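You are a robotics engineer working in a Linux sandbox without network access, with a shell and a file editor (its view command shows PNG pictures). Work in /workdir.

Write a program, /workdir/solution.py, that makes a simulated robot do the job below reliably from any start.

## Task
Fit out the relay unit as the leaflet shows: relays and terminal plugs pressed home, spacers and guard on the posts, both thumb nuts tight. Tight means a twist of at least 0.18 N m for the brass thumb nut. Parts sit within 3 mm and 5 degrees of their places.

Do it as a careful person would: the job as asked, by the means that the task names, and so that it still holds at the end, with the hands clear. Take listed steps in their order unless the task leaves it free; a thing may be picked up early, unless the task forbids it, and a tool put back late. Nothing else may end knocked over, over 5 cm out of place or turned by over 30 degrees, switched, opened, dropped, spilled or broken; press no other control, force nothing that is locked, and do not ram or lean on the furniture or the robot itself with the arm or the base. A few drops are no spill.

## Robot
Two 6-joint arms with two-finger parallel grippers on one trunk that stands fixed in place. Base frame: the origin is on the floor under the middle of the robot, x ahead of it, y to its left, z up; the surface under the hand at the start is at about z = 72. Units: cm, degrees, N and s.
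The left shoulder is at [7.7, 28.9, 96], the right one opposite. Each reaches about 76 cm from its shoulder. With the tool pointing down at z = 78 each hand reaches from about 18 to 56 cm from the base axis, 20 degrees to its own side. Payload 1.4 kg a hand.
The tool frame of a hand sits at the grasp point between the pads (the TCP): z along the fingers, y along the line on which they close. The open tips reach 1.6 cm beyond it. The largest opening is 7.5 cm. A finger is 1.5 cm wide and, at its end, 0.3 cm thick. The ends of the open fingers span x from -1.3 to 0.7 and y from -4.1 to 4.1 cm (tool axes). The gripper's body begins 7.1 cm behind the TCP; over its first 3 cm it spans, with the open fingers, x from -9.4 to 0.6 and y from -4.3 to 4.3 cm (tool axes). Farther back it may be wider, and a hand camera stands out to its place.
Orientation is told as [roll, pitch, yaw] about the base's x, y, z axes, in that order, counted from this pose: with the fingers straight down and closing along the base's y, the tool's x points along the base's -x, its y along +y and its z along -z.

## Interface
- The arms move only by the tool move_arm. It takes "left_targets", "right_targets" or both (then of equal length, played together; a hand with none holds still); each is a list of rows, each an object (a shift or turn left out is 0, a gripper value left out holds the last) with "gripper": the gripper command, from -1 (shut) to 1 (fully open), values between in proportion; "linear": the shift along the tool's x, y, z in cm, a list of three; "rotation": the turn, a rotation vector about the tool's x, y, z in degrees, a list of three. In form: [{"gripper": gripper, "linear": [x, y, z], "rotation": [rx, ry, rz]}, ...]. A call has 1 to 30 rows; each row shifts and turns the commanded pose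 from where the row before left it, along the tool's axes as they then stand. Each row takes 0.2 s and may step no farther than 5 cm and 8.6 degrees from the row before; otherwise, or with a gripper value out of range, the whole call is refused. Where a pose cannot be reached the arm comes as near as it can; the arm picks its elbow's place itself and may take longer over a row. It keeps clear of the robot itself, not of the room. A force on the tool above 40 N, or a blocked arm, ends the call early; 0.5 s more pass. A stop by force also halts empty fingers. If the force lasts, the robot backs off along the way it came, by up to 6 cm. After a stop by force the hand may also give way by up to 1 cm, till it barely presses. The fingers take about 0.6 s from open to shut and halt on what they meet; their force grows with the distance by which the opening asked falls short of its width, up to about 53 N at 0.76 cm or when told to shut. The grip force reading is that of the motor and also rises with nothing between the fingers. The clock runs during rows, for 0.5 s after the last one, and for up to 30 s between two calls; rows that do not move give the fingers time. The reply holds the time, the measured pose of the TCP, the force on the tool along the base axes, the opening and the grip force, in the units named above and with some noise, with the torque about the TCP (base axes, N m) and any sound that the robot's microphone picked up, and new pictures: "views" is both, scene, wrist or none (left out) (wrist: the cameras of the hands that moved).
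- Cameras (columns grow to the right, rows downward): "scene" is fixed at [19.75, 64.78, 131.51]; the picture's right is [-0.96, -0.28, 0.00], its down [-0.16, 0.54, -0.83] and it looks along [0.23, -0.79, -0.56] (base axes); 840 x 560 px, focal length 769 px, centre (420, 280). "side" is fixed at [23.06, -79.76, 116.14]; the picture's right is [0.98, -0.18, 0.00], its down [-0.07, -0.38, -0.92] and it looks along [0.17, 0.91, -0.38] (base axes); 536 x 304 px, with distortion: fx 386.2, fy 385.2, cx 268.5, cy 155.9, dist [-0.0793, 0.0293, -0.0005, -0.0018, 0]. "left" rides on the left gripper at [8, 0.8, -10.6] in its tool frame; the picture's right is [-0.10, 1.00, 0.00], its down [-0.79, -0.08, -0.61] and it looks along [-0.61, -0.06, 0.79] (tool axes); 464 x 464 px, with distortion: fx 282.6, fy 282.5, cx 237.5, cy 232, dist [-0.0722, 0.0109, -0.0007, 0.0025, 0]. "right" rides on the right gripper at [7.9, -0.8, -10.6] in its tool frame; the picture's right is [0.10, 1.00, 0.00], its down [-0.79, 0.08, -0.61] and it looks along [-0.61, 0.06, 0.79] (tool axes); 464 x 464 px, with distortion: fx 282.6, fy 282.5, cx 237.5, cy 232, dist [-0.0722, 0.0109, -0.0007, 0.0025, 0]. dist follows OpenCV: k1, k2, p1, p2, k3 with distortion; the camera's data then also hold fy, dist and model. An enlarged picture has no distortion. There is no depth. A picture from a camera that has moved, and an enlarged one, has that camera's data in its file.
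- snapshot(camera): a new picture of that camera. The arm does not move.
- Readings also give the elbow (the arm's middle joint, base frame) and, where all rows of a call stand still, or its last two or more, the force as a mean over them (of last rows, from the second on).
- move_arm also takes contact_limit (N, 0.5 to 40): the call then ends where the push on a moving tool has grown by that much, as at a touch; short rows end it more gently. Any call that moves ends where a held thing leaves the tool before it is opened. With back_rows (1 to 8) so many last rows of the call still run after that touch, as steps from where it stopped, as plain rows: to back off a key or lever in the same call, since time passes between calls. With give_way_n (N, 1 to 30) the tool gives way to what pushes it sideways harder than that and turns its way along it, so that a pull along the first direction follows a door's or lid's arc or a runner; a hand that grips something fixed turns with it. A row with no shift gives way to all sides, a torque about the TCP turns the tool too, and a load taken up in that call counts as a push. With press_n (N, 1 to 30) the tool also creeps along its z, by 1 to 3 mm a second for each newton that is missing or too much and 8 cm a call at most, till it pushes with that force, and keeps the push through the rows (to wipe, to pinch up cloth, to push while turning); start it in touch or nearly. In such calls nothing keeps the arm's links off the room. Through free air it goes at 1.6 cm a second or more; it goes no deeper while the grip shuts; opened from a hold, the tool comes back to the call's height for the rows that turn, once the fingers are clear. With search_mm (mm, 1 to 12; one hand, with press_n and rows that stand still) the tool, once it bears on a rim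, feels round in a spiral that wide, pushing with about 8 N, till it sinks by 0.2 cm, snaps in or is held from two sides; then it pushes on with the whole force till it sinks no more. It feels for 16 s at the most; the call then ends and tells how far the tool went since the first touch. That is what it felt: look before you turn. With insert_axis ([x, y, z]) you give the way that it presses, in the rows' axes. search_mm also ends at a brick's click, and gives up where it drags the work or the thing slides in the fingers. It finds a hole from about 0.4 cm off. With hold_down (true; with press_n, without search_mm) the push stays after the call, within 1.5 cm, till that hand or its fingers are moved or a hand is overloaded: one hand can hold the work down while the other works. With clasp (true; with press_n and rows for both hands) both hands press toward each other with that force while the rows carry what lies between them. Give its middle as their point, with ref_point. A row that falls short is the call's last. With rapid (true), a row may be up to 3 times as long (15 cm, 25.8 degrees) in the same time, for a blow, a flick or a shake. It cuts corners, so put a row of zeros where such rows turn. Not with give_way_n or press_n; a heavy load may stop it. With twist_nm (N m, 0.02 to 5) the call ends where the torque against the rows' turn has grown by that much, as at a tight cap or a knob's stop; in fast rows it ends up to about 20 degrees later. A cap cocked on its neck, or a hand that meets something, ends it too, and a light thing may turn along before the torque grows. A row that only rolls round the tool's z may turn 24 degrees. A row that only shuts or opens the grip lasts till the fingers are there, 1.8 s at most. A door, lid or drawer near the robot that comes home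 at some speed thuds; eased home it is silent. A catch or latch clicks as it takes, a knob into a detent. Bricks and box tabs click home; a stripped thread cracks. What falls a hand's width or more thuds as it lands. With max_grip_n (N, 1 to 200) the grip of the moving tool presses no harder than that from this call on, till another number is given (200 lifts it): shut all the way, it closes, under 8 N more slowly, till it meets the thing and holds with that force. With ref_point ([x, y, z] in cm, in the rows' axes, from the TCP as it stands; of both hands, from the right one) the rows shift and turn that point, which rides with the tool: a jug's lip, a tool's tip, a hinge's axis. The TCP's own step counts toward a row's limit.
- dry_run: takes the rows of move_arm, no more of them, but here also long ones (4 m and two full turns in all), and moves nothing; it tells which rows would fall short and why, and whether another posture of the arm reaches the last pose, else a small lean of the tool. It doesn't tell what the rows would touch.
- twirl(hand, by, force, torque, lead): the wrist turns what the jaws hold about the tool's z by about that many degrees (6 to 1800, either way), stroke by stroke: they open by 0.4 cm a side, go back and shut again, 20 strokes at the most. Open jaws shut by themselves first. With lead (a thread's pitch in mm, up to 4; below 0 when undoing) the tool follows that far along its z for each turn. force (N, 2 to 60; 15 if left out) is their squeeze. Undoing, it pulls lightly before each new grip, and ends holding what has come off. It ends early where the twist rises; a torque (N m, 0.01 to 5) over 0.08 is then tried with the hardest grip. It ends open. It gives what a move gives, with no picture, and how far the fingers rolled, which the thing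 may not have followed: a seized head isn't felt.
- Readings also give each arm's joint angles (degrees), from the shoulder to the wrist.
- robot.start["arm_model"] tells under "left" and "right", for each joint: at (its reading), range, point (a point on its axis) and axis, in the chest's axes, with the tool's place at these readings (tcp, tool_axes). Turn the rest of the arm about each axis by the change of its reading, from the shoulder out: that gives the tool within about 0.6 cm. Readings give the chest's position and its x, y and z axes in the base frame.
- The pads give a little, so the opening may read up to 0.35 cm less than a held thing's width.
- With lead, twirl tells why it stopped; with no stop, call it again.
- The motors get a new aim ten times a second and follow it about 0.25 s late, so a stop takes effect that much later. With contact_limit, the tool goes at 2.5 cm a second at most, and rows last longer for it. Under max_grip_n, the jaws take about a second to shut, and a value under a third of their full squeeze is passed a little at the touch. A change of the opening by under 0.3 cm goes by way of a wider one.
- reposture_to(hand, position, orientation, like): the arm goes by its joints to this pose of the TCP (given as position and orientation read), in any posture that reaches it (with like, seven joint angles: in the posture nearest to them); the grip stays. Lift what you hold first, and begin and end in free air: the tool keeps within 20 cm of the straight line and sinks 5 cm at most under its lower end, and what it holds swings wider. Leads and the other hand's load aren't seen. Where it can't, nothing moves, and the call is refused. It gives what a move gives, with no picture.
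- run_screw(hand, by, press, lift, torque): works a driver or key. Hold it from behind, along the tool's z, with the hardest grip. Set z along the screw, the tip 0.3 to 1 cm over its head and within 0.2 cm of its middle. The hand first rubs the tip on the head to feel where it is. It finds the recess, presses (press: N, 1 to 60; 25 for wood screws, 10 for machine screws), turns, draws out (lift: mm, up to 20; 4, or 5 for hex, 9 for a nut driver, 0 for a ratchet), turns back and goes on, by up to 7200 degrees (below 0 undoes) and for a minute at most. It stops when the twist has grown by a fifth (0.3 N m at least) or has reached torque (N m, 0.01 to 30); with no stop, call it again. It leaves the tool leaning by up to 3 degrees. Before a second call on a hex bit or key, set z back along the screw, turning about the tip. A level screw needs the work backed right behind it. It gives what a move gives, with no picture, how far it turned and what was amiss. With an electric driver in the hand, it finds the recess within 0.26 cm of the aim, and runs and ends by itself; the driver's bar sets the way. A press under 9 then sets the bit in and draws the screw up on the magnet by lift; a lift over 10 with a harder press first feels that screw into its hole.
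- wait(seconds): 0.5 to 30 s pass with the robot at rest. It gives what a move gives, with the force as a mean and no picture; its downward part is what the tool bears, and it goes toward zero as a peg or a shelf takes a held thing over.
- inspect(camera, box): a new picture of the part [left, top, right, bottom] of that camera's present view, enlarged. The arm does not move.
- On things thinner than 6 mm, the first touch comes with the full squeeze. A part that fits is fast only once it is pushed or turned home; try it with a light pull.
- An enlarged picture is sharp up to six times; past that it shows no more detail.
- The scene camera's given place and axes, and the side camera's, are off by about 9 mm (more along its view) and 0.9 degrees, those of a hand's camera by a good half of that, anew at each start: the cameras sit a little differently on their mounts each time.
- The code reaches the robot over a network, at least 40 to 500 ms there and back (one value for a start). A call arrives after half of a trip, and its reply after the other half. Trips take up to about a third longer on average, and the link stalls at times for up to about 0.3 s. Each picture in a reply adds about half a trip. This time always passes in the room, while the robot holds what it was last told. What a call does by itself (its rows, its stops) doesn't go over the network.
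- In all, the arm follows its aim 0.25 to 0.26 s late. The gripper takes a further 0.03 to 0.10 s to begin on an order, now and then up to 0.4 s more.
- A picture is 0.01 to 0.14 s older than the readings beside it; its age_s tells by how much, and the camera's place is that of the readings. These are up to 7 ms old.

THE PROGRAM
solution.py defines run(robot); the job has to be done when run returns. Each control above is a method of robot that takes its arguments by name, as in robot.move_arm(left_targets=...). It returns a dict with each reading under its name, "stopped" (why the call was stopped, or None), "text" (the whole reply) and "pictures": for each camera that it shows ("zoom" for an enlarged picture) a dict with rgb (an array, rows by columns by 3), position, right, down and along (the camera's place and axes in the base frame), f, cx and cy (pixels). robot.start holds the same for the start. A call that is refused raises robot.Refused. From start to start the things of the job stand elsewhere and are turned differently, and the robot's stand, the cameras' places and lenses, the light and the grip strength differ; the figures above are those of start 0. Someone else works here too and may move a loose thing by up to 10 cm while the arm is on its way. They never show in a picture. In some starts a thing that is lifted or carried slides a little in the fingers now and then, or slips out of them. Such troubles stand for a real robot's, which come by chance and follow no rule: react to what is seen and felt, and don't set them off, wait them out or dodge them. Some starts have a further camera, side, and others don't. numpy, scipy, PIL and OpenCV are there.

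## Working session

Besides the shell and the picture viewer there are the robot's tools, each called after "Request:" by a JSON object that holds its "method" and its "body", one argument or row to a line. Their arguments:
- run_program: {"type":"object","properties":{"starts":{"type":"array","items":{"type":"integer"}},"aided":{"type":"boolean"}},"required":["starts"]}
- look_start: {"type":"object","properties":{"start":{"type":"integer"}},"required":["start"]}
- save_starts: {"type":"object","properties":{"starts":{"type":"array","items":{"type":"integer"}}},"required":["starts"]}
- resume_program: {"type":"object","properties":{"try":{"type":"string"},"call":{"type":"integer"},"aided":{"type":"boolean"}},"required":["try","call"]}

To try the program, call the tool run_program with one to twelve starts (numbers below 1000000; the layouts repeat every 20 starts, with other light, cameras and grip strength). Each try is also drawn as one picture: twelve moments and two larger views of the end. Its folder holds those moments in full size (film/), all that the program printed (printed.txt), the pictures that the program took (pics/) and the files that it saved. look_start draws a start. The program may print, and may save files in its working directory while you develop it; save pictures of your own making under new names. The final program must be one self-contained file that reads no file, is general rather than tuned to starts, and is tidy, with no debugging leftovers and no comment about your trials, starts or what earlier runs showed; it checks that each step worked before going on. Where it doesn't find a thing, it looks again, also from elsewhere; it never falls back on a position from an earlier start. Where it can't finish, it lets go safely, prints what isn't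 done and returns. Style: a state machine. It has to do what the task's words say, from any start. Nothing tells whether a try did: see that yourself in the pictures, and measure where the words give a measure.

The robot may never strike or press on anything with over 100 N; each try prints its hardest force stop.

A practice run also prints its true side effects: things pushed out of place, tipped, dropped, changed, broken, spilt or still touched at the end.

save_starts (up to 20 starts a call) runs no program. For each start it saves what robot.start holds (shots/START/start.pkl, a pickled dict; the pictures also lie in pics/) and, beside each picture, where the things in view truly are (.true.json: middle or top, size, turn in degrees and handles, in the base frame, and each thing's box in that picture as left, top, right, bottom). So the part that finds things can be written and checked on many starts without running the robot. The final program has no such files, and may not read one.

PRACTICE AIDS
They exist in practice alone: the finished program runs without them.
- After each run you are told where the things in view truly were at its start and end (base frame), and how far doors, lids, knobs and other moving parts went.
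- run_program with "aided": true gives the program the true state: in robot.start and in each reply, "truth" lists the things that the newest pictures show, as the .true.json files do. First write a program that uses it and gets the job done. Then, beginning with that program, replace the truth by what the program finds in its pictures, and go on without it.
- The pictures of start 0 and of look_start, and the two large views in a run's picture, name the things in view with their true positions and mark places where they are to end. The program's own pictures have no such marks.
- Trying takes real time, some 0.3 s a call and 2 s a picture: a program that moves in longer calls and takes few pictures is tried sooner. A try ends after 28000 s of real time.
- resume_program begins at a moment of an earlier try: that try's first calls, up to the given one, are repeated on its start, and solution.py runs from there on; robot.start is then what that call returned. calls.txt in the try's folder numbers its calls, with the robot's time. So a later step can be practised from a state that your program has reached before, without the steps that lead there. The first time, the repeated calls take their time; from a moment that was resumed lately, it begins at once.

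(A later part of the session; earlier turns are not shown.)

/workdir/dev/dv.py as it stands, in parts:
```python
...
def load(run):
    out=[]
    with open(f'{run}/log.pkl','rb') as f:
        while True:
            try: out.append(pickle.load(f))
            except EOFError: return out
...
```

```bash
cd /workdir; grep -c SETBACK runs/025_*/out.txt; grep -h SETBACK runs/025_*/out.txt | sort | uniq -c; grep -h "tighten" runs/025_*/out.txt | sed 's/(array.*F/F/' | cut -c1-200
```

```text
runs/025_start180/out.txt:0
runs/025_start183/out.txt:1
runs/025_start184/out.txt:0
runs/025_start185/out.txt:1
runs/025_start186/out.txt:0
runs/025_start187/out.txt:1
runs/025_start189/out.txt:5
runs/025_start190/out.txt:0
runs/025_start191/out.txt:0
runs/025_start192/out.txt:0
runs/025_start195/out.txt:0
runs/025_start198/out.txt:0
      1 SETBACK Setback('the blue plug is not seen where it was')
      5 SETBACK Setback('the fingers did not get round the relay')
      1 SETBACK Setback('the orange plug is not seen where it was')
      1 SETBACK Setback('the spacer did not go onto its seat')
  tighten [0.26 0.29 0.31 0.32 0.37 0.40] angle 72 F [3.70 1.10 1.80] M [0.08 0.16 0.40] w 2.32 
  tighten [0.26 0.29 0.36 0.41 0.40] angle 14 F [-2.30 0.90 0.80] M [-0.06 -0.06 0.40] w 2.43 
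  tighten [0.32 0.34 0.29 0.39 0.60] angle -256 F [2.60 1.00 0.00] M [0.08 -0.23 0.60] w 2.46 
  tighten [0.24 0.27 0.24 0.12 0.29 0.38 0.41 0.41] angle -7 F [0.10 -1.40 0.30] M [0.03 0.13 0.41] w 2.31 
  tighten [0.29 0.32 0.29 0.36 0.38 0.43] angle 72 F [1.40 0.70 -0.40] M [0.00 -0.13 0.43] w 2.44 
  tighten [0.35 0.35 0.37 0.33 0.42] angle -16 F [-6.20 1.20 -0.50] M [0.23 -0.23 0.42] w 2.32 
  tighten [0.23 0.28 0.30 0.29 0.35 0.54] angle 22 F [10.20 -4.40 0.90] M [0.16 0.17 0.54] w 2.31 
  tighten [0.26 0.28 0.51 0.37] angle 76 F [-0.30 -0.80 -0.90] M [-0.01 -0.08 0.37] w 2.43 
  tighten [0.32 0.45 0.50] angle 69 F [13.90 3.00 1.50] M [-0.10 0.55 0.50] w 2.45 
  tighten [0.10 0.19 0.21 0.19 0.47 0.29 0.41] angle -12 F [-5.50 2.90 0.20] M [-0.15 -0.17 0.41] w 2.3 
  tighten [0.29 0.35 0.35 0.45] angle -254 F [2.10 -0.30 -0.50] M [0.05 0.14 0.45] w 2.32 
  tighten [0.15 0.26 0.27 0.31 0.37 0.50] angle -2 F [7.70 -5.40 2.90] M [0.26 0.01 0.50] w 2.3 
  tighten [0.23 0.33 0.48 0.35] angle 26 F [-0.90 0.40 0.70] M [0.27 0.17 0.35] w 2.47 
  tighten [0.24 0.30 0.45 0.32 0.39] angle 74 F [1.90 0.40 0.70] M [0.00 -0.12 0.39] w 2.32 
  tighten [0.38 0.41 0.29] angle -11 F [3.60 0.10 0.00] M [-0.02 0.12 0.29] w 2.47 
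  tighten [0.17 0.40 0.38 0.45] angle -257 F [-1.70 -2.50 1.20] M [-0.08 0.23 0.45] w 2.45 
  tighten [0.23 0.31 0.29 0.30 0.41 0.41] angle -18 F [-8.50 4.60 -0.10] M [0.13 -0.15 0.41] w 2.42 
  tighten [0.34 0.34 0.34 0.38 0.40] angle -256 F [0.70 1.50 1.00] M [0.06 -0.25 0.40] w 2.48 
  tighten [0.37 0.33 0.30 0.32 0.35 0.40 0.41] angle 69 F [3.20 0.50 0.60] M [0.15 0.31 0.41] w 2.31 
  tighten [0.35 0.25 0.34 0.32 0.40 0.42] angle 12 F [1.80 -2.00 2.20] M [0.08 0.11 0.42] w 2.31 
  tighten [0.32 0.32 0.34 0.47] angle 36 F [6.40 1.00 0.10] M [-0.04 0.19 0.47] w 2.34 
  tighten [0.00 0.36 0.35 0.30 0.34 0.32 0.52] angle -264 F [-5.80 -7.20 -0.40] M [0.10 0.15 0.52] w 2.31 
  tighten [0.26 0.26 0.44 0.37 0.40] angle 34 F [-10.40 -8.40 0.30] M [0.30 -0.07 0.40] w 2.32 
  tighten [0.22 0.25 0.17 0.14 0.40 0.32 0.39] angle -28 F [3.20 -2.00 -0.60] M [0.01 0.00 0.39] w 2.31 
```

View /workdir/runs/025_start185/film.png

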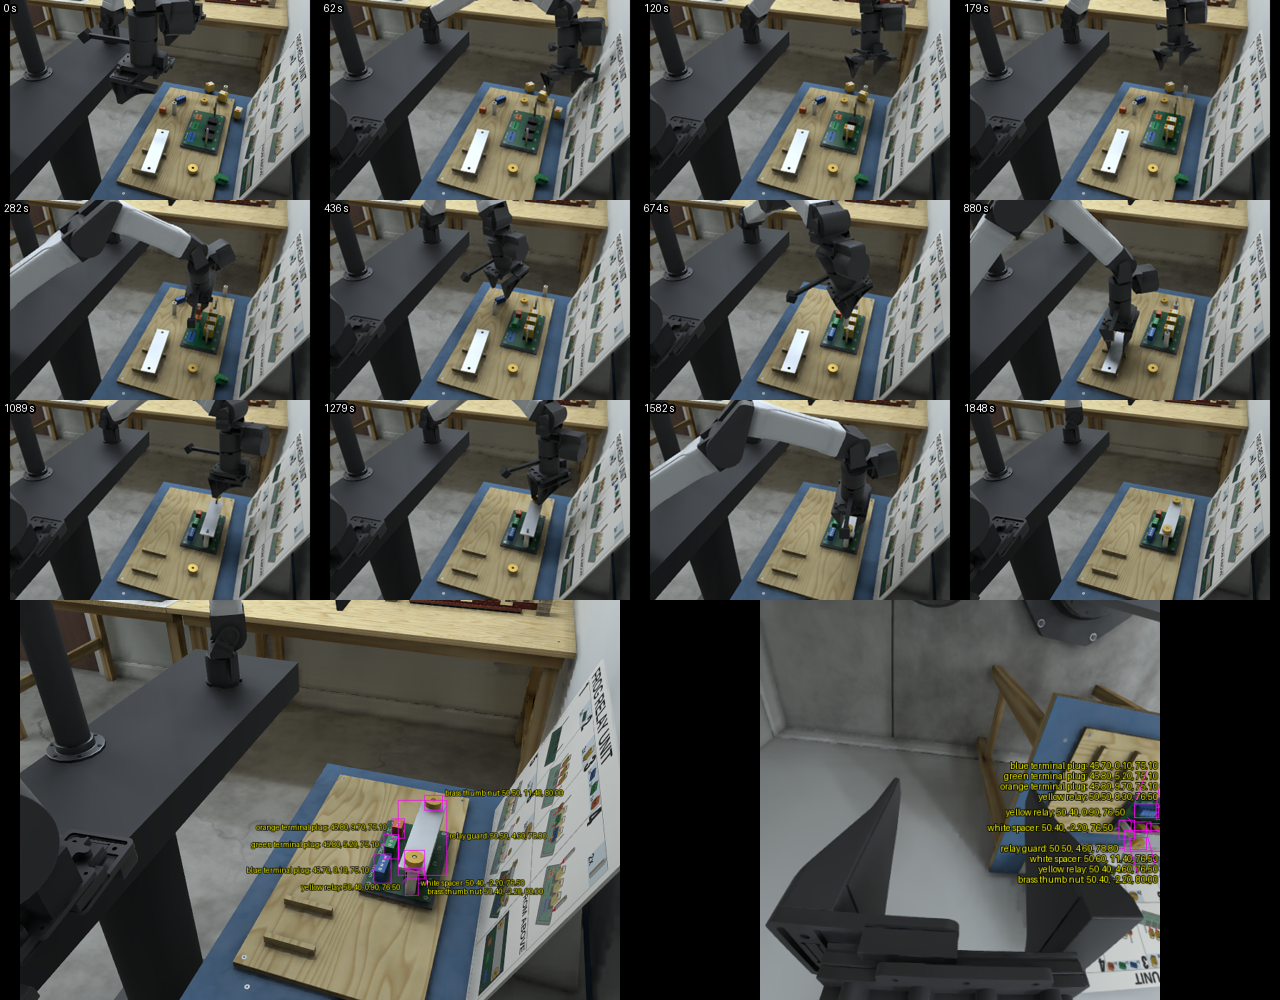

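```bash
cd /workdir; python3 - <<'P'
import re,glob,numpy as np
for f in sorted(glob.glob('runs/02[45]_*/out.txt')):
    out=[];cur=[]
    for l in open(f):
        if l.startswith('  stroke True'):
            m=re.search(r'M \[(\S+) (\S+) (\S+)\]',l);cur.append(float(m.group(3)))
        if l.startswith('  tighten'):
            r=np.array(re.search(r'\[(.*?)\]',l).group(1).split(),float)
            out.append('free n%d med %.2f p90 %.2f | last3 %.2f max %.2f'%(len(cur),np.median(cur) if cur else -1,np.percentile(cur,90) if cur else -1,r[-3:].mean(),r.max()));cur=[]
    print(f[5:17],' || '.join(out))
P
```

```text
024_start161 free n18 med 0.06 p90 0.10 | last3 0.42 max 0.46 || free n18 med 0.09 p90 0.11 | last3 0.43 max 0.50
024_start162 free n18 med 0.08 p90 0.12 | last3 0.40 max 0.45 || free n18 med 0.08 p90 0.09 | last3 0.36 max 0.41
024_start165 free n18 med 0.09 p90 0.11 | last3 0.42 max 0.54 || free n18 med 0.08 p90 0.13 | last3 0.38 max 0.58
024_start167 free n18 med 0.07 p90 0.10 | last3 0.36 max 0.38 || free n18 med 0.07 p90 0.10 | last3 0.37 max 0.38
024_start168 free n18 med 0.08 p90 0.13 | last3 0.41 max 0.51 || free n22 med 0.10 p90 0.14 | last3 0.39 max 0.53
024_start171 free n18 med 0.07 p90 0.10 | last3 0.40 max 0.43
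024_start173 free n18 med 0.07 p90 0.09 | last3 0.39 max 0.46 || free n18 med 0.06 p90 0.11 | last3 0.40 max 0.42
024_start174 free n18 med 0.06 p90 0.09 | last3 0.36 max 0.41 || free n18 med 0.08 p90 0.11 | last3 0.40 max 0.50
024_start175 free n18 med 0.07 p90 0.09 | last3 0.38 max 0.42 || free n18 med 0.08 p90 0.10 | last3 0.37 max 0.46
024_start176 free n18 med 0.07 p90 0.10 | last3 0.45 max 0.53 || free n18 med 0.07 p90 0.10 | last3 0.39 max 0.48
024_start177 free n18 med 0.10 p90 0.12 | last3 0.41 max 0.55 || free n18 med 0.08 p90 0.12 | last3 0.39 max 0.51
024_start179 free n18 med 0.08 p90 0.12 | last3 0.37 max 0.40 || free n18 med 0.08 p90 0.10 | last3 0.38 max 0.43
025_start180 free n18 med 0.09 p90 0.12 | last3 0.36 max 0.40 || free n18 med 0.09 p90 0.14 | last3 0.39 max 0.41
025_start183 free n18 med 0.09 p90 0.13 | last3 0.43 max 0.60 || free n18 med 0.08 p90 0.11 | last3 0.40 max 0.41
025_start184 free n18 med 0.07 p90 0.10 | last3 0.39 max 0.43 || free n18 med 0.06 p90 0.10 | last3 0.37 max 0.42
025_start185 free n18 med 0.06 p90 0.11 | last3 0.39 max 0.54 || free n18 med 0.09 p90 0.13 | last3 0.39 max 0.51
025_start186 free n18 med 0.08 p90 0.11 | last3 0.42 max 0.50 || free n23 med 0.11 p90 0.18 | last3 0.39 max 0.47
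025_start187 free n18 med 0.05 p90 0.08 | last3 0.38 max 0.45 || free n18 med 0.07 p90 0.10 | last3 0.39 max 0.50
025_start189 free n18 med 0.07 p90 0.10 | last3 0.39 max 0.48 || free n18 med 0.08 p90 0.09 | last3 0.39 max 0.45
025_start190 free n18 med 0.08 p90 0.10 | last3 0.36 max 0.41 || free n18 med 0.08 p90 0.10 | last3 0.41 max 0.45
025_start191 free n18 med 0.08 p90 0.11 | last3 0.37 max 0.41 || free n18 med 0.08 p90 0.11 | last3 0.37 max 0.40
025_start192 free n18 med 0.09 p90 0.12 | last3 0.39 max 0.41 || free n18 med 0.10 p90 0.13 | last3 0.38 max 0.42
025_start195 free n18 med 0.07 p90 0.10 | last3 0.38 max 0.47 || free n18 med 0.08 p90 0.11 | last3 0.39 max 0.52
025_start198 free n18 med 0.07 p90 0.09 | last3 0.40 max 0.44 || free n18 med 0.07 p90 0.11 | last3 0.37 max 0.40
```

```bash
cd /workdir; grep -n "SETBACK" -B7 runs/025_start189/out.txt | cut -c1-200 | head -120; grep -n "SETBACK" -B5 runs/025_start18[357]/out.txt | cut -c1-220 | head -40
```

```text
107-## PUT_DOWN relay clock 168
108-## EXAMINE relay clock 183
109-examine relay [46, 47] [-13.16 8.47 0.12 68.34 -69.33 69.08] sup 0.93 match 0.79 lead 0.15
110-## PICK relay clock 189
111-  plan left width 2.1 total 8.2 tool [23.70 23.41 -88.43] at [-13.17 7.10 0.29]
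112-  pick fit [0.09 -0.25 -0.00 0.01 0.45 -0.29] sup 0.86 match 0.74 pic 48
113-  at grasp [0.30 0.25 -1.34 -0.46 -0.91 -0.21]
114:SETBACK Setback('the fingers did not get round the relay')
--
156-checkpoint 174 CHOOSE
157-## EXAMINE relay clock 270
158-examine relay [65, 66] [-13.14 8.50 0.11 68.85 -69.14 68.89] sup 0.79 match 0.82 lead 0.12
159-## PICK relay clock 278
160-  plan left width 2.1 total 9.5 tool [23.64 23.44 -88.21] at [-13.15 7.13 0.29]
161-  pick fit [0.04 -0.21 0.05 -0.30 0.43 -0.39] sup 0.86 match 0.75 pic 67
162-  at grasp [0.44 0.10 -1.15 -0.16 -0.03 0.07]
163:SETBACK Setback('the fingers did not get round the relay')
--
167-checkpoint 187 CHOOSE
168-## EXAMINE relay clock 301
169-examine relay [68, 69] [-13.11 8.56 0.13 68.42 -69.23 69.20] sup 0.89 match 0.80 lead 0.18
170-## PICK relay clock 307
171-  plan left width 2.1 total 9.5 tool [23.66 23.43 -88.29] at [-13.12 7.19 0.29]
172-  pick fit [0.04 -0.22 0.19 -0.16 1.43 -0.23] sup 0.82 match 0.79 pic 70
173-  at grasp [-0.07 0.40 -1.37 -0.78 -1.48 -0.15]
174:SETBACK Setback('the fingers did not get round the relay')
--
178-checkpoint 200 CHOOSE
179-## EXAMINE relay clock 329
180-examine relay [71, 72] [-13.03 8.49 0.10 69.27 -68.81 70.09] sup 0.93 match 0.79 lead 0.16
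181-## PICK relay clock 336
182-  plan left width 2.1 total 9.4 tool [23.36 23.60 -87.18] at [-13.01 7.12 0.29]
183-  pick fit [0.09 -0.21 0.10 -0.19 0.55 -0.37] sup 0.87 match 0.78 pic 73
184-  at grasp [0.16 0.32 -1.26 -0.51 -0.94 0.12]
185:SETBACK Setback('the fingers did not get round the relay')
--
202-checkpoint 234 CHOOSE
203-## EXAMINE relay clock 394
204-examine relay [84, 85] [-13.09 8.41 0.10 69.03 -68.88 70.02] sup 0.80 match 0.83 lead 0.13
205-## PICK relay clock 412
206-  plan left width 2.1 total 10.1 tool [23.41 23.57 -87.38] at [-13.08 7.04 0.29]
207-  pick fit [0.06 -0.29 0.06 0.03 1.38 1.47] sup 0.84 match 0.84 pic 86
208-  at grasp [0.52 0.17 -1.18 -0.13 -0.31 0.29]
209:SETBACK Setback('the fingers did not get round the relay')
runs/025_start183/out.txt-191-## EXAMINE orange plug clock 533
runs/025_start183/out.txt-192-examine orange plug [79, 80] [-13.40 7.13 -1.26 0.80 0.48 -60.45] sup 0.98 match 0.86 lead 0.19
runs/025_start183/out.txt-193-## PICK orange plug clock 540
runs/025_start183/out.txt-194-  plan left width 2.0 total 0.8 tool [-10.55 -18.10 -59.81] at [-13.40 7.11 -0.06]
runs/025_start183/out.txt-195-  pick fit [0.10 -0.07 0.04 0.02 0.14 0.06] sup 0.01 match -0.80 pic 81
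runs/025_start183/out.txt:196:SETBACK Setback('the orange plug is not seen where it was')
--
runs/025_start185/out.txt-445-  measured [-0.86 0.80 6.53 0.29 0.33 0.04]
runs/025_start185/out.txt-446-  push 5.80 [-0.28 0.23 6.31 -0.40 -0.60 -0.02] F [-1.70 2.10 0.50] M [-0.04 -0.02 0.02] w 1.32 
runs/025_start185/out.txt-447-  unit [0.57 -0.30 -0.03] [0.21 0.10 -0.01] sup 0.87 match 0.64 seen 1187 pic 197
runs/025_start185/out.txt-448-  in hand [0.00 -0.02 -0.00 -0.07 0.03 -0.09] sup 0.93 match 0.45 kept 0.93 | wide [0.00 -0.02 -0.00 -0.07 0.03 -0.09] sup 0.93 match 0.45 pic 198
runs/025_start185/out.txt-449-  measured [-0.35 0.30 6.43 -0.64 -0.82 -0.01]
runs/025_start185/out.txt:450:SETBACK Setback('the spacer did not go onto its seat')
--
runs/025_start187/out.txt-304-## EXAMINE blue plug clock 730
runs/025_start187/out.txt-305-examine blue plug [125, 126] [-1.15 13.27 -1.40 -0.30 -0.47 -83.76] sup 0.92 match 0.80 lead 0.11
runs/025_start187/out.txt-306-## PICK blue plug clock 740
runs/025_start187/out.txt-307-  plan left width 3.8 total 1.0 tool [-14.61 -16.29 -82.84] at [-1.15 13.28 -0.06]
runs/025_start187/out.txt-308-  pick fit [-0.00 -0.16 -0.00 0.09 0.00 -0.05] sup 0.01 match -0.79 pic 127
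runs/025_start187/out.txt:309:SETBACK Setback('the blue plug is not seen where it was')
```

```bash
cd /workdir; sed -n 92,260p runs/025_start189/out.txt | grep -v "^checkpoint" | cut -c1-170 | grep -v "unit \|in hand \[.*wide.*xx\|push" | head -120; cd dev; cat show.py; python3 show.py 025_start189 46,47,48,65,66,67 3 400
```

```text
## CHECK relay clock 132
  seated [-0.04 0.00 0.08 -0.15 -0.12 -0.00] sup 0.93 match 0.84 pic 41
## CHOOSE relay clock 139
## EXAMINE relay clock 139
examine relay [42, 43] [8.00 15.43 -0.75 -111.86 -27.30 -112.37] sup 0.86 match 0.82 lead 0.21
## PICK relay clock 148
  plan left width 2.1 total 14.1 tool [7.14 -29.43 26.64] at [9.21 16.05 -0.61]
  pick fit [-0.22 0.02 -0.25 0.01 0.30 0.06] sup 0.93 match 0.76 pic 44
  at grasp [-0.02 -0.06 0.00 0.14 -0.09 0.05]
  closed 2.05 2.1
## ROUTE relay clock 164
  in hand [0.01 -0.01 0.05 -0.07 -0.08 -0.16] sup 0.93 match 0.38 kept 0.83 | wide [0.01 -0.01 0.05 -0.07 -0.08 -0.16] sup 0.93 match 0.38 pic 45
  route False [-13.17 8.51 0.29 69.28 -69.28 69.28] tool [-23.55 -23.52 -87.93]
## PUT_DOWN relay clock 168
## EXAMINE relay clock 183
examine relay [46, 47] [-13.16 8.47 0.12 68.34 -69.33 69.08] sup 0.93 match 0.79 lead 0.15
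## PICK relay clock 189
  plan left width 2.1 total 8.2 tool [23.70 23.41 -88.43] at [-13.17 7.10 0.29]
  pick fit [0.09 -0.25 -0.00 0.01 0.45 -0.29] sup 0.86 match 0.74 pic 48
  at grasp [0.30 0.25 -1.34 -0.46 -0.91 -0.21]
SETBACK Setback('the fingers did not get round the relay')
## RECOVER relay clock 208
## CHOOSE relay clock 212
## EXAMINE relay clock 212
examine relay [49, 50] [-0.86 21.55 -1.44 -0.32 -0.24 -93.04] sup 0.92 match 0.80 lead 1.76
## PICK relay clock 220
  plan left width 2.1 total 1.5 tool [-16.22 -15.38 -92.00] at [-0.86 21.56 0.13]
  pick fit [-0.16 0.09 -0.17 -0.08 -0.50 0.09] sup 0.93 match 0.82 pic 51
  at grasp [-0.00 0.13 -0.09 -0.27 -0.01 0.14]
  closed 2.04 2.1
## ROUTE relay clock 236
  in hand [0.01 -0.02 0.05 -0.34 0.31 -0.46] sup 0.92 match 0.61 kept 0.76 | wide [0.00 -0.02 0.06 -0.34 0.35 -0.46] sup 0.92 match 0.61 pic 52
  route True [1.80 -3.70 1.00 0.00 0.00 0.00] tool [-0.26 -20.43 -0.52]
## INSERT relay clock 239
  in hand [0.01 -0.01 -0.02 -0.31 -0.04 -0.39] sup 0.96 match 0.76 kept 0.95 | wide [0.00 -0.01 -0.00 -0.32 0.11 -0.41] sup 0.95 match 0.76 pic 54
  measured [-0.21 -0.10 6.99 -0.25 -0.00 -0.15]
  in hand [0.00 -0.01 -0.01 -0.25 0.03 -0.29] sup 0.92 match 0.79 kept 0.92 | wide [0.00 -0.01 -0.01 -0.25 0.03 -0.30] sup 0.92 match 0.79 pic 56
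  measured [-0.14 -0.11 1.76 -0.02 0.28 -0.28]
 peck [0.00 0.00]
  in hand [0.00 -0.01 -0.01 -0.28 0.00 -0.33] sup 0.94 match 0.77 kept 0.94 | wide [0.00 -0.01 -0.00 -0.28 0.03 -0.32] sup 0.94 match 0.77 pic 58
  measured [-0.06 0.03 1.03 0.17 0.09 -0.00]
  in hand [-0.00 -0.01 -0.00 -0.33 0.37 -0.26] sup 0.94 match 0.81 kept 0.94 | wide [-0.00 -0.01 -0.00 -0.33 0.38 -0.26] sup 0.94 match 0.81 pic 60
  measured [-0.05 -0.00 0.65 0.09 0.32 -0.13]
  in hand [-0.00 -0.01 0.00 -0.27 -0.04 -0.23] sup 0.90 match 0.78 kept 0.90 | wide [-0.00 -0.01 0.01 -0.25 -0.00 -0.21] sup 0.90 match 0.78 pic 62
  measured [-0.05 -0.00 0.49 -0.10 0.16 -0.19]
## CHECK relay clock 264
  seated [-0.03 0.00 0.08 -0.09 -0.15 0.20] sup 0.90 match 0.83 pic 64
## CHOOSE relay clock 270
## EXAMINE relay clock 270
examine relay [65, 66] [-13.14 8.50 0.11 68.85 -69.14 68.89] sup 0.79 match 0.82 lead 0.12
## PICK relay clock 278
  plan left width 2.1 total 9.5 tool [23.64 23.44 -88.21] at [-13.15 7.13 0.29]
  pick fit [0.04 -0.21 0.05 -0.30 0.43 -0.39] sup 0.86 match 0.75 pic 67
  at grasp [0.44 0.10 -1.15 -0.16 -0.03 0.07]
SETBACK Setback('the fingers did not get round the relay')
## RECOVER relay clock 298
## CHOOSE relay clock 301
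## EXAMINE relay clock 301
examine relay [68, 69] [-13.11 8.56 0.13 68.42 -69.23 69.20] sup 0.89 match 0.80 lead 0.18
## PICK relay clock 307
  plan left width 2.1 total 9.5 tool [23.66 23.43 -88.29] at [-13.12 7.19 0.29]
  pick fit [0.04 -0.22 0.19 -0.16 1.43 -0.23] sup 0.82 match 0.79 pic 70
  at grasp [-0.07 0.40 -1.37 -0.78 -1.48 -0.15]
SETBACK Setback('the fingers did not get round the relay')
## RECOVER relay clock 326
## CHOOSE relay clock 329
## EXAMINE relay clock 329
examine relay [71, 72] [-13.03 8.49 0.10 69.27 -68.81 70.09] sup 0.93 match 0.79 lead 0.16
## PICK relay clock 336
  plan left width 2.1 total 9.4 tool [23.36 23.60 -87.18] at [-13.01 7.12 0.29]
  pick fit [0.09 -0.21 0.10 -0.19 0.55 -0.37] sup 0.87 match 0.78 pic 73
  at grasp [0.16 0.32 -1.26 -0.51 -0.94 0.12]
SETBACK Setback('the fingers did not get round the relay')
## RECOVER relay clock 355
## SURVEY relay clock 359
leads relay 
spots guard 0.93 [-11.80 -16.70 0.50] 0.58 [18.00 -22.80 -0.00] 0.55 [18.30 -22.80 0.50] 0.76 [-11.40 -16.40 -0.10]
spots relay 0.49 [-12.80 7.10 0.20] -0.33 [0.80 -27.70 -0.60] -0.25 [-19.80 -0.00 -1.10]
spots orange plug 0.61 [-4.10 -13.10 -0.10]
spots green plug 0.48 [3.80 21.80 -1.30]
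spots blue plug 0.34 [-4.80 15.60 -0.20]
spots nut 0.53 [0.90 -27.90 -1.30] 0.46 [-19.90 -0.30 -0.80]
spots nut 0.46 [-19.90 -0.30 -0.80]
spots spacer 0.84 [11.80 -22.00 0.70] 0.72 [-18.40 -9.10 0.50] 0.67 [-13.60 -4.40 1.40] 0.54 [17.80 -22.40 -1.30] 0.11 [22.70 -30.60 -1.10] 0.08 [-14.00 -6.00 -0.50] 0.02
spots spacer 0.72 [-18.40 -9.10 0.50] 0.67 [-13.60 -4.40 1.40] 0.38 [17.80 -22.40 -1.30] 0.11 [22.70 -30.60 -1.10] 0.08 [-14.00 -6.00 -0.50] 0.02 [11.70 22.40 0.70] -0.32
## CHOOSE relay clock 394
## EXAMINE relay clock 394
examine relay [84, 85] [-13.09 8.41 0.10 69.03 -68.88 70.02] sup 0.80 match 0.83 lead 0.13
## PICK relay clock 412
  plan left width 2.1 total 10.1 tool [23.41 23.57 -87.38] at [-13.08 7.04 0.29]
  pick fit [0.06 -0.29 0.06 0.03 1.38 1.47] sup 0.84 match 0.84 pic 86
  at grasp [0.52 0.17 -1.18 -0.13 -0.31 0.29]
SETBACK Setback('the fingers did not get round the relay')
## RECOVER relay clock 432
## CHOOSE relay clock 436
## EXAMINE relay clock 436
examine relay [87, 88] [-13.00 8.51 0.12 69.12 -68.76 70.13] sup 0.88 match 0.80 lead 0.15
## PICK relay clock 442
  plan left width 2.1 total 9.8 tool [23.38 23.59 -87.24] at [-12.99 7.14 0.29]
  pick fit [0.06 -0.20 0.10 -0.16 1.14 -0.28] sup 0.83 match 0.81 pic 89
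  at grasp [0.02 -0.00 -0.07 0.06 -0.15 0.11]
  closed 2.04 2.1
## ROUTE relay clock 461
  in hand [0.07 -0.01 0.03 0.00 0.71 -0.26] sup 0.96 match 0.74 kept 0.55 | wide [0.07 -0.01 0.03 0.01 0.77 -0.26] sup 0.96 match 0.74 pic 90
  route False [-13.17 7.14 -0.34 0.00 0.00 120.00] tool [-31.64 -55.09 -54.28]
## PUT_DOWN relay clock 463
## EXAMINE relay clock 480
examine relay [91, 92] [-13.17 7.17 -0.58 0.09 0.01 119.84] sup 0.90 match 0.79 lead 1.72
## PICK relay clock 487
  plan left width 2.7 total 2.1 tool [7.81 -29.31 29.15] at [-13.16 7.17 1.03]
  pick fit [-0.07 0.01 -0.16 0.02 -0.05 0.17] sup 0.92 match 0.85 pic 93
  at grasp [-0.08 -0.07 -0.03 0.13 -0.16 -0.13]
  closed 2.64 2.7
## ROUTE relay clock 500
  in hand [-0.12 -0.00 0.01 0.24 -0.00 -0.16] sup 0.84 match 0.81 kept 0.53 | wide [-0.12 -0.00 0.02 0.24 -0.00 -0.16] sup 0.83 match 0.81 pic 94
  route True [1.80 3.70 1.00 0.00 0.00 0.00] tool [-23.28 -23.72 -87.84]
## INSERT relay clock 502
  in hand [-0.00 -0.00 -0.00 0.14 0.17 -0.11] sup 0.83 match 0.68 kept 0.83 | wide [0.02 -0.01 0.03 0.25 -1.57 -0.17] sup 0.81 match 0.66 pic 96
  measured [-0.28 -0.07 6.56 0.62 0.16 0.04]
  in hand [0.01 -0.00 -0.01 0.17 0.08 -0.17] sup 0.81 match 0.69 kept 0.81 | wide [0.01 -0.00 -0.02 0.17 0.08 -0.17] sup 0.81 match 0.69 pic 98
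from dv import *
import sys
run=glob.glob('../runs/'+sys.argv[1])[0];want=[]
for a in sys.argv[2].split(','):
    want+=list(range(int(a.split('-')[0]),int(a.split('-')[-1])+1))
P={l['n']:l for l in load(run) if 'png' in l};want=[n for n in want if n in P]
cols=int(sys.argv[3]) if len(sys.argv)>3 else min(4,len(want));size=int(sys.argv[4]) if len(sys.argv)>4 else 400
sheet([cv2.imdecode(P[n]['png'],1)[:,:,::-1].copy() for n in want],cols,size,labels=want)
```

View /workdir/view/a.png

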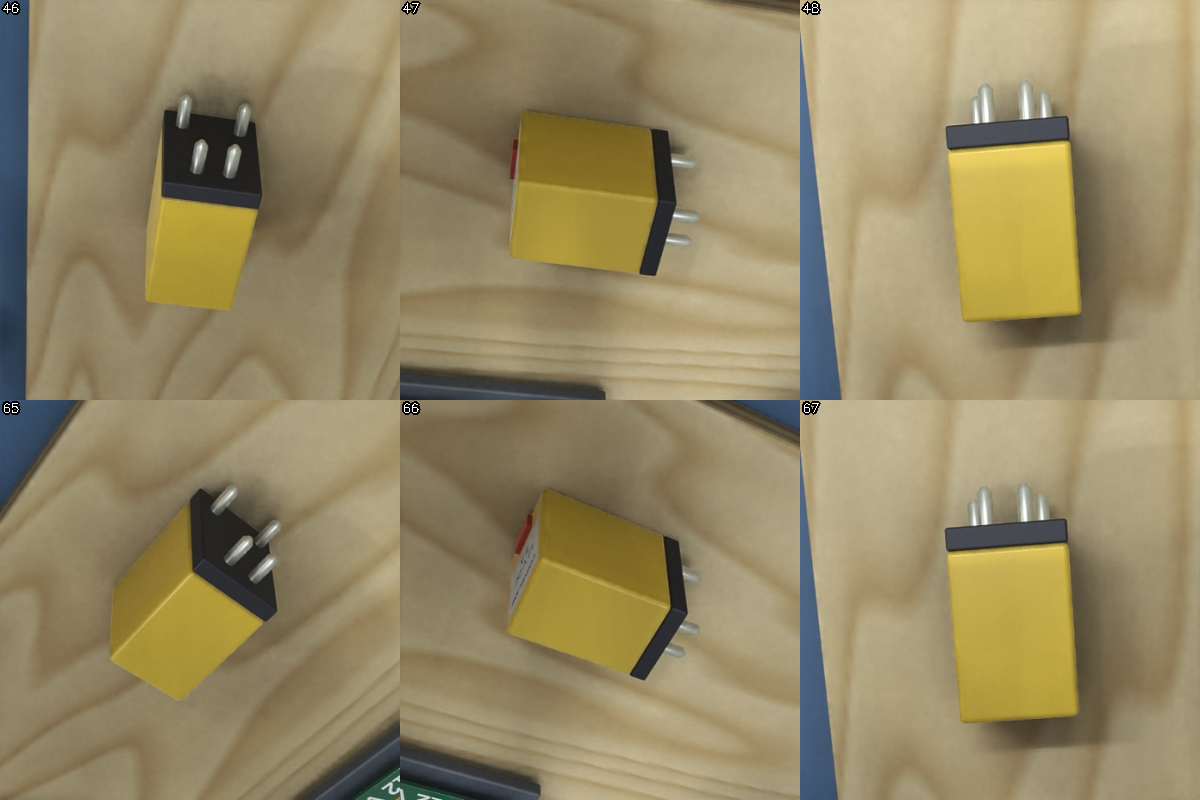

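```bash
cd /workdir/dev; python3 - <<'P'
from dv import *
run='../runs/025_start189'
L=load(run)
on=False
for l in L:
    if l.get('kind')=='pic' and l['n'] in (48,67,89): on=5;print('pic',l['n'],'width',l['width'],'q',l['q'].round(1))
    elif on and l.get('kind')=='move':
        print('  t%.0f'%l['clock'],len(l['rows']),l['options'],'goal',l['goal'].round(1),'q',l['q'].round(1),'miss',(l['q']-l['goal']).round(2),'F',l['F'],'M',l['M'],'w',l['width'],l['ok']);on-=1
P
sed -n 1,60p ../src/b_models.py >/dev/null; grep -n "def relay_shape" -A22 ../src/b_models.py
```

```text
pic 48 width 7.5 q [-45.60 30.90 61.10 -4.60 17.90 40.10]
  t203 1 {} goal [-45.60 31.00 61.20 -4.70 17.90 40.10] q [-45.60 30.80 61.00 -4.50 18.00 40.20] miss [0.02 -0.18 -0.23 0.14 0.04 0.09] F [-0.5, 0.8, 0.1] M [-0.01, -0.02, -0.04] w 3.0 True
  t205 4 {} goal [-45.40 30.40 61.10 -5.40 17.70 40.80] q [-45.40 30.30 60.70 -4.90 18.00 40.80] miss [-0.01 -0.10 -0.37 0.47 0.24 0.01] F [-2.6, 2.1, 0.9] M [0.02, 0.04, 0.08] w 3.0 True
  t206 5 {} goal [-45.40 27.80 61.10 -8.00 17.70 40.80] q [-45.60 29.20 60.70 -6.30 17.90 40.80] miss [-0.22 1.34 -0.39 1.64 0.21 0.02] F [-2.5, 3.0, 6.1] M [-0.51, -0.01, -0.07] w 3.0 True
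  t208 6 {} goal [-45.40 27.40 61.10 -8.40 17.70 40.80] q [-45.50 29.20 60.60 -7.20 17.40 40.90] miss [-0.05 1.80 -0.47 1.19 -0.27 0.10] F [-0.3, -0.9, 9.2] M [-1.1, -0.06, -0.03] w 3.0 True
  t209 1 {} goal [-45.50 29.20 60.60 -7.20 17.40 40.90] q [-45.50 29.40 60.80 -7.70 17.30 41.00] miss [-0.01 0.19 0.18 -0.44 -0.11 0.15] F [-0.6, -0.7, 4.7] M [-0.52, 0.01, -0.01] w 3.0 True
pic 67 width 7.49 q [-45.80 31.30 61.10 -4.20 18.10 39.60]
  t292 1 {} goal [-45.80 31.30 61.00 -4.20 18.10 39.70] q [-45.90 30.80 60.60 -3.70 18.30 39.80] miss [-0.05 -0.48 -0.44 0.51 0.20 0.17] F [-0.6, 1.3, -0.2] M [-0.01, 0.0, 0.02] w 2.98 True
  t294 6 {} goal [-45.60 30.10 60.60 -5.10 17.60 40.80] q [-45.60 29.90 60.20 -4.50 17.80 40.70] miss [-0.02 -0.21 -0.33 0.52 0.13 -0.10] F [-2.6, 2.7, 0.0] M [0.04, -0.04, -0.02] w 2.98 True
  t296 5 {} goal [-45.60 27.90 60.60 -7.30 17.60 40.70] q [-45.70 28.80 60.10 -5.80 17.70 40.70] miss [-0.11 0.91 -0.56 1.58 0.11 -0.07] F [-0.2, 0.9, 4.5] M [-0.45, -0.04, -0.03] w 2.98 True
  t298 6 {} goal [-45.60 27.40 60.60 -7.80 17.60 40.70] q [-45.70 28.70 60.00 -6.00 17.70 40.70] miss [-0.10 1.29 -0.61 1.78 0.06 0.02] F [-3.5, 4.0, 8.4] M [-0.69, -0.03, -0.11] w 2.98 True
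  t299 1 {} goal [-45.70 28.70 60.00 -6.00 17.70 40.70] q [-45.70 28.90 60.10 -6.60 17.50 41.00] miss [-0.03 0.20 0.14 -0.57 -0.21 0.30] F [2.0, -2.2, 3.4] M [-0.5, 0.01, -0.07] w 2.98 True
pic 89 width 7.46 q [-44.80 31.20 62.00 -5.00 17.80 39.50]
  t455 1 {} goal [-44.80 31.20 61.90 -5.00 17.80 39.60] q [-44.70 31.00 61.70 -4.70 17.80 40.00] miss [0.05 -0.21 -0.20 0.23 -0.07 0.39] F [0.6, -0.5, 1.0] M [0.01, -0.01, -0.02] w 2.96 True
  t456 4 {} goal [-44.50 31.10 62.00 -6.10 17.20 40.80] q [-44.60 30.80 61.70 -5.60 17.50 40.70] miss [-0.10 -0.35 -0.29 0.50 0.24 -0.10] F [-1.1, 0.8, 0.2] M [0.02, -0.03, 0.01] w 2.96 True
  t458 5 {} goal [-44.50 28.50 62.10 -8.80 17.20 40.80] q [-44.50 28.90 62.20 -8.70 17.10 40.90] miss [0.01 0.33 0.05 0.07 -0.17 0.11] F [0.9, 0.2, 0.3] M [0.06, 0.01, 0.01] w 2.96 True
  t460 4 {} goal [-44.50 28.10 62.10 -9.20 17.20 40.80] q [-44.50 28.20 62.20 -9.20 17.10 41.00] miss [0.02 0.18 0.07 0.01 -0.14 0.16] F [-2.1, 1.0, 1.5] M [0.0, -0.02, 0.0] w 2.96 True
  t461 1 {'max_grip_n': 30} goal [-44.50 28.10 62.10 -9.20 17.20 40.90] q [-44.60 28.10 62.20 -9.50 17.20 40.90] miss [-0.07 -0.01 0.07 -0.24 0.05 0.05] F [-0.9, 0.9, 1.0] M [-0.06, 0.0, 0.02] w 2.04 True
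179:def relay_shape():
180-    s, height, radius = Shape(), 3.375, 0.14
181-    s.block(-1.33, 1.33, -1.03, 1.03, 0.0, 0.417, 'dark')
182-    rings = [rounded(1.35 - radius * (1 - c), 1.05 - radius * (1 - c), radius * max(c, 0.05), height - radius * (1 - up))
183-             for c, up in ((1, 0), (0.866, 0.5), (0.5, 0.866), (0, 1))]
184-    s.loft([rounded(1.35, 1.05, radius, 0.417)] + rings, 'yellow', smooth=True, blended=(1, 2, 3, 4), unseen=(0,))
185-    s.spots = [spot for spot in s.spots if spot[0][2] < height - radius]
186-    s.mark(rectangle(-0.5, 1.27, -0.852, 0.852, height), EZ, 'pale', 1.3)
187-    s.block(-1.137, -0.697, -0.394, 0.394, height, height + 0.085, None)
188-    s.face(rectangle(-1.137, -0.697, -0.394, 0.394, height + 0.085), EZ, 'red', 4.0, 2)
189-    for x, y in RELAY_PINS:
190-        s.loft([circle(x, y, z, r, 12) for z, r in ((0, 0.14), (-0.6, 0.14), (-0.72, 0.04))], None,
191-               smooth=True, blended=(1, 2), unseen=(0,))
192-    return s.finish()
193-
194-
195-def plug_shape(colour):
196-    s, ways = Shape(0.17), HEADERS[colour][1]
197-    half = ways * HEADER_PITCH / 2 + 0.15
198-    s.block(-0.75, 0.75, -half, half, 0.0, 2.0, colour)
199-    for y in header_offsets(ways):
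200-        s.mark(circle(0, y, 2.035, 0.266), EZ, 'grey', 3.0)
201-        s.mark([(-0.75, y + side, z) for side, z in ((-0.25, 1.08), (0.25, 1.08), (0.25, 1.65), (-0.25, 1.65))],
```

```bash
cd /workdir; grep -n "^spots spacer\|^leaflet" runs/025_start189/out.txt | cut -c1-260 | head; echo; for f in runs/02[45]_*/out.txt; do echo -n "${f:5:12} "; grep -m1 "^spots spacer" $f | cut -c1-170; done
```

```text
18:leaflet [11.28 1.31 -1.96 -0.00 -0.00 -0.94] sup 0.48 match 0.38
28:spots spacer 0.76 [11.70 -22.10 0.50] 0.74 [-18.40 -9.10 0.70] 0.64 [-13.70 -4.60 1.50] 0.46 [18.10 -23.80 0.60] 0.84 [15.40 -23.50 -1.40] 0.22 [21.70 -30.80 -0.30] 0.11 [11.80 24.30 -1.40] 0.03 [-20.90 24.20 -1.30]
29:spots spacer 0.66 [11.70 -22.10 0.50] 0.74 [-18.40 -9.10 0.70] 0.64 [-13.70 -4.60 1.50] 0.30 [18.10 -23.80 0.60] 0.22 [21.70 -30.80 -0.30] 0.11 [11.80 24.30 -1.40] 0.03 [-20.90 24.20 -1.30]
199:spots spacer 0.84 [11.80 -22.00 0.70] 0.72 [-18.40 -9.10 0.50] 0.67 [-13.60 -4.40 1.40] 0.54 [17.80 -22.40 -1.30] 0.11 [22.70 -30.60 -1.10] 0.08 [-14.00 -6.00 -0.50] 0.02 [11.70 22.40 0.70] -0.32 [-17.00 18.20 0.90]
200:spots spacer 0.72 [-18.40 -9.10 0.50] 0.67 [-13.60 -4.40 1.40] 0.38 [17.80 -22.40 -1.30] 0.11 [22.70 -30.60 -1.10] 0.08 [-14.00 -6.00 -0.50] 0.02 [11.70 22.40 0.70] -0.32 [-17.00 18.20 0.90]
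477:spots spacer 0.60 [12.00 -22.20 0.70] 0.84 [-15.80 -4.60 -0.40] 0.55 [17.80 -22.30 -1.50] -0.26 [-17.10 18.20 1.00] 0.12 [-7.10 -31.70 -1.20]

024_start161 spots spacer 0.78 [-19.50 -7.30 0.60] 0.47 [-17.60 21.10 0.70] 0.08 [2.70 -31.80 -1.50] 0.06 [17.60 -31.20 0.40] 0.08 [-1.00 -31.90 -1.40] 0.45 [-17.60 21.00 1.20] 0.06 [
024_start162 spots spacer 0.41 [-5.70 16.90 1.30] 0.50 [-8.70 10.30 1.30] 0.49 [-11.80 -13.80 2.60] 0.42 [-12.20 -15.00 1.30] 0.42 [-12.10 -15.90 1.40] 0.33 [-5.70 17.00 1.40] 0.36 [-
024_start165 spots spacer 0.56 [2.80 20.90 0.60] 0.77 [-11.00 4.90 1.30] -0.19 [-16.80 18.40 1.30] 0.11 [18.90 24.40 -1.30] -0.28 [-12.90 20.30 0.60] 0.10 [15.80 24.40 -1.40] -0.02 [8
024_start167 spots spacer 0.76 [8.20 -14.60 0.80] 0.78 [-0.30 -13.50 1.30] 0.37 [-8.10 -8.40 -0.50] 0.11 [15.80 24.40 -1.40] -0.06 [7.60 -16.00 -1.50] 0.07 [-0.60 24.60 -1.40] 0.08 [1
024_start168 spots spacer 0.60 [-8.00 21.20 0.40] 0.61 [-5.40 -14.70 1.40] 0.07 [15.90 24.40 -1.30] 0.04 [15.00 -31.90 0.30] 0.03 [13.00 -31.80 0.30] -0.33 [-17.00 19.00 1.40] 0.06 [-
024_start171 spots spacer 0.40 [14.70 21.70 0.50] 0.65 [-4.60 -20.40 1.30] 0.61 [-4.60 -20.50 1.30] 0.04 [-5.10 24.90 0.30] 0.05 [12.00 24.30 0.40] 0.08 [6.20 -31.90 -1.40] 0.02 [-3.1
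024_start173 spots spacer 0.50 [13.60 19.90 0.50] 0.70 [-9.20 0.80 1.30] 0.49 [13.70 19.90 0.30] 0.11 [-19.00 24.50 -1.20] 0.06 [-19.90 24.20 -1.00] 0.11 [6.40 24.60 -1.40] 0.11 [-18.
024_start174 spots spacer 0.60 [-10.00 15.60 1.60] 0.56 [-1.50 15.50 1.50] 0.10 [13.30 -31.90 0.20] 0.13 [14.70 -31.90 -1.60] 0.08 [4.00 24.20 0.40] -0.00 [2.60 19.80 -0.00] 0.10 [-5.
024_start175 spots spacer 0.75 [-6.30 -12.70 1.60] 0.64 [-18.00 11.40 0.60] 0.08 [16.40 24.60 0.30] 0.11 [14.90 24.60 -1.60] -0.33 [-16.90 19.80 1.20] 0.04 [1.70 24.70 0.50] 0.02 [9.1
024_start176 spots spacer 0.75 [-20.00 11.10 0.70] 0.62 [-17.20 7.30 1.30] 0.02 [17.80 22.50 0.40] 0.05 [14.90 24.50 0.30] 0.05 [1.30 25.10 -1.20] 0.04 [7.60 -31.80 0.30] 0.07 [18.10 
024_start177 spots spacer 0.48 [-12.80 21.70 0.40] 0.49 [-11.70 16.80 1.50] 0.06 [15.50 -31.50 0.30] 0.51 [-11.70 16.80 1.40] 0.10 [14.10 -31.80 -1.50] 0.02 [6.90 24.10 -1.30] 0.04 [1
024_start179 spots spacer 0.72 [8.10 10.60 0.70] 0.56 [-7.50 15.70 1.50] 0.02 [-7.30 19.50 0.40] 0.10 [17.70 24.00 -1.10] 0.12 [16.10 24.40 -1.30] 0.11 [14.70 24.40 -1.30] 0.09 [1.30 
025_start180 spots spacer 0.63 [-19.70 4.30 -1.30] 0.65 [8.80 18.20 0.60] 0.19 [15.90 24.00 -0.30] 0.05 [10.90 24.30 0.20] 0.09 [4.90 -31.90 -1.50] -0.22 [-16.70 18.70 1.20] -0.12 [5.
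025_start183 spots spacer 0.59 [-1.00 16.00 1.60] 0.59 [-18.20 14.40 1.10] 0.13 [0.40 19.60 0.20] 0.13 [21.20 23.70 -1.20] 0.11 [12.60 24.40 -1.40] 0.11 [12.60 24.40 -1.40] 0.12 [9.40
025_start184 spots spacer 0.49 [11.20 20.80 0.40] 0.77 [-9.80 0.70 1.20] 0.13 [17.40 24.50 -1.70] 0.03 [-13.90 24.80 0.40] 0.04 [16.50 -31.60 0.40] 0.04 [-4.90 24.40 0.40] 0.02 [-13.8
025_start185 spots spacer 0.45 [3.00 21.10 0.50] 0.60 [-11.00 4.90 1.30] -0.20 [-16.80 18.70 1.00] 0.01 [-3.80 24.70 -1.60] 0.07 [13.70 24.70 -1.50] 0.09 [21.40 24.40 -1.40] 0.04 [16.
025_start186 spots spacer 0.69 [1.70 15.30 1.40] 0.72 [-8.20 10.60 1.60] 0.76 [2.30 15.70 0.70] 0.25 [-8.80 -8.00 0.20] 0.11 [10.60 24.20 0.20] 0.04 [20.00 24.10 0.50] 0.14 [20.90 19.
025_start187 spots spacer 0.72 [8.10 -14.60 0.70] 0.80 [-0.30 -13.50 1.20] 0.10 [18.30 24.30 -1.40] 0.61 [8.20 -14.70 0.40] 0.10 [15.10 24.20 -1.30] 0.11 [15.50 24.50 -1.50] 0.04 [-9.
025_start189 spots spacer 0.76 [11.70 -22.10 0.50] 0.74 [-18.40 -9.10 0.70] 0.64 [-13.70 -4.60 1.50] 0.46 [18.10 -23.80 0.60] 0.84 [15.40 -23.50 -1.40] 0.22 [21.70 -30.80 -0.30] 0.11 
025_start190 spots spacer 0.48 [-13.40 3.30 1.50] 0.51 [-8.60 9.60 1.40] 0.50 [-8.60 9.70 1.70] 0.11 [11.80 24.60 -1.60] 0.47 [-13.40 3.30 1.40] 0.06 [17.50 24.50 0.20] 0.06 [11.00 24
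025_start191 spots spacer 0.43 [14.60 21.70 0.60] 0.68 [-4.60 -20.30 1.40] 0.61 [-4.40 -20.60 0.30] 0.04 [-5.30 24.70 0.30] 0.10 [10.70 24.60 -1.40] 0.06 [-11.30 24.60 -1.40] 0.06 [6.
025_start192 spots spacer 0.65 [-18.00 18.10 0.70] 0.54 [-11.20 5.90 1.30] 0.11 [20.70 24.40 -1.40] 0.56 [-18.10 18.10 0.90] 0.04 [-2.20 24.60 0.50] 0.04 [5.30 24.30 0.50] 0.07 [1.60 
025_start195 spots spacer 0.70 [-6.30 -12.70 1.50] 0.63 [-18.00 11.50 0.60] 0.10 [17.20 24.70 -1.50] 0.02 [-21.70 23.90 -1.20] 0.03 [3.90 -31.90 0.20] 0.01 [-19.80 24.80 -1.30] 0.04 [
025_start198 spots spacer 0.69 [-20.00 -6.10 0.60] 0.68 [-0.70 15.90 1.30] 0.50 [-0.30 16.00 0.60] 0.03 [-20.10 24.60 -1.20] 0.06 [18.90 -31.50 0.40] 0.07 [-0.40 24.70 -1.50] 0.12 [19
```

```bash
cd /workdir/dev; python3 show.py 025_start189 0-3,7-10 4 464; cat dv.py | head -60; ls; grep -n "def leaflet_shape" -B3 -A14 ../src/b_models.py; grep -n "LEAFLET\|^TABLE\|^BOARD" ../src/b_models.py | head
```

```text
from core import *
import pickle,time,json,glob
np.set_printoptions(precision=2,suppress=True,linewidth=220,formatter={'float':lambda x:f'{x:.2f}'})
def draw(shape,view,T,im=None,col=(0,0,255),k=1):
    if im is None: im=cv2.resize(view.rgb[:,:,::-1],None,fx=k,fy=k,interpolation=cv2.INTER_CUBIC)
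    o=Outline(shape,[view],T)
    if o.views:
        for u in (view.pixels(apply(T,o.points))+0.5)*k: cv2.rectangle(im,(int(u[0]),int(u[1])),(int(u[0])+1,int(u[1])+1),col,-1)
    return im
def sheet(ims,cols,size,out='/workdir/view/a.png',labels=None):
    ims=[cv2.resize(i,(size,int(size*i.shape[0]/i.shape[1])),interpolation=cv2.INTER_AREA) for i in ims]
    for i,l in zip(ims,labels or []):
        for n,t in enumerate(str(l).split('\n')): cv2.putText(i,t,(2,12+13*n),0,0.42,(0,0,0),3);cv2.putText(i,t,(2,12+13*n),0,0.42,(255,255,255),1)
    h=max(i.shape[0] for i in ims);ims=[np.pad(i,((0,h-i.shape[0]),(0,0),(0,0))) for i in ims]
    while len(ims)%cols: ims.append(ims[0]*0)
    cv2.imwrite(out,np.vstack([np.hstack(ims[i:i+cols]) for i in range(0,len(ims),cols)]))
def camera_pose(p): return pose(Rotation.from_matrix(np.array([p['right'],p['down'],p['along']]).T).as_matrix(),p['position'])
def read_pose(r,side): return pose(Rotation.from_euler('xyz',r[side+'_orientation'],degrees=True).as_matrix()@POINTING_DOWN,r[side+'_position'])
def load(run):
    out=[]
    with open(f'{run}/log.pkl','rb') as f:
        while True:
            try: out.append(pickle.load(f))
            except EOFError: return out
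def view_of(l,T=None):
    v=View(dict(rgb=cv2.imdecode(l['png'],1),f=l['f'],cx=l['c'][0]+.5,cy=l['c'][1]+.5),l['T'] if T is None else T,l['grey']);v.n=l['n'];return v
__pycache__
a.txt
arm19.pkl
b.txt
ba.py
brd.py
build.py
cal1.py
cal2.py
cal3.py
cal3b.py
cal4.py
cal5.py
close.pkl
col1.py
core.py
core0.py
dv.py
ef.py
exp1.py
exp2.py
exp3.py
exp4.py
exp5.py
exp6.py
exp7.py
exp8.py
f1.py
f2.py
f3.py
f4.py
g1.py
hook.py
k1.py
k2.py
k3.py
k4.py
k5.py
kin.py
main.py
mf.py
mont.py
mounts.pkl
mp.py
mu.py
ortho.py
pk.py
r1.py
r2.py
r3.py
r4.py
r5.py
rb.py
rp.py
sc.py
show.py
smoke.sh
src_017
st.py
sv.py
t1.py
t10.py
t11.py
t12.py
t13.py
t14.py
t15.py
t16.py
t17.py
t18.py
t19.py
t2.py
t20.py
t21.py
t22.py
t23.py
t24.py
t25.py
t3.py
t4.py
t5.py
t6.py
t7.py
t8.py
t9.py
t9b.py
truth.py
unit.pkl
232-    return s.finish()
233-
234-
235:def leaflet_shape():
236-    """The leaflet's panel and the table round its foot, from the middle of its lower edge."""
237-    s, half = Shape(0.7), LEAFLET_WIDTH / 2
238-    up = unit(LEAFLET_TOP)
239-    normal = np.cross(up, EY)
240-    s.face(np.array([-half * EY, half * EY, half * EY + up, up - half * EY]), normal, 'pale', 0.5)
241-    s.face(rectangle(-1, 0, -half, half, 0), EZ, 'table', 0.5)
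242-    s.line(-half * EY, half * EY, normal, normal)
243-    for side in (-1, 1):
244-        end, inside = side * half * EY, side * (half - 1.5) * EY
245-        s.face(np.array([end, inside, inside + 4 * up, end + 4 * up]), normal, 'pale', 3.0, 4)
246-        s.face(rectangle(0, 4, side * half, side * (half + 1.5), 0), EZ, 'table', 3.0, 4)
247-        s.line(end, end + 20 * up, normal, normal)
248-    corners = np.array([edge + side * half * EY for edge in (0 * up, LEAFLET_TOP, 15 * EX) for side in (-1, 1)])
249-    s.solids.append((corners, face_planes(corners)))
139:TABLE_Z, BOARD_Z = -1.96, -1.06
140:TABLE = (-21.2, 27.5, -31.7, 24.2)
141:BOARD = (-17.17, 6.63, -24.86, 19.86)
148:LEAFLET_WIDTH, LEAFLET_TOP = 42.0, np.array([13.6, 0.0, 29.0])
237:    s, half = Shape(0.7), LEAFLET_WIDTH / 2
238:    up = unit(LEAFLET_TOP)
248:    corners = np.array([edge + side * half * EY for edge in (0 * up, LEAFLET_TOP, 15 * EX) for side in (-1, 1)])
```

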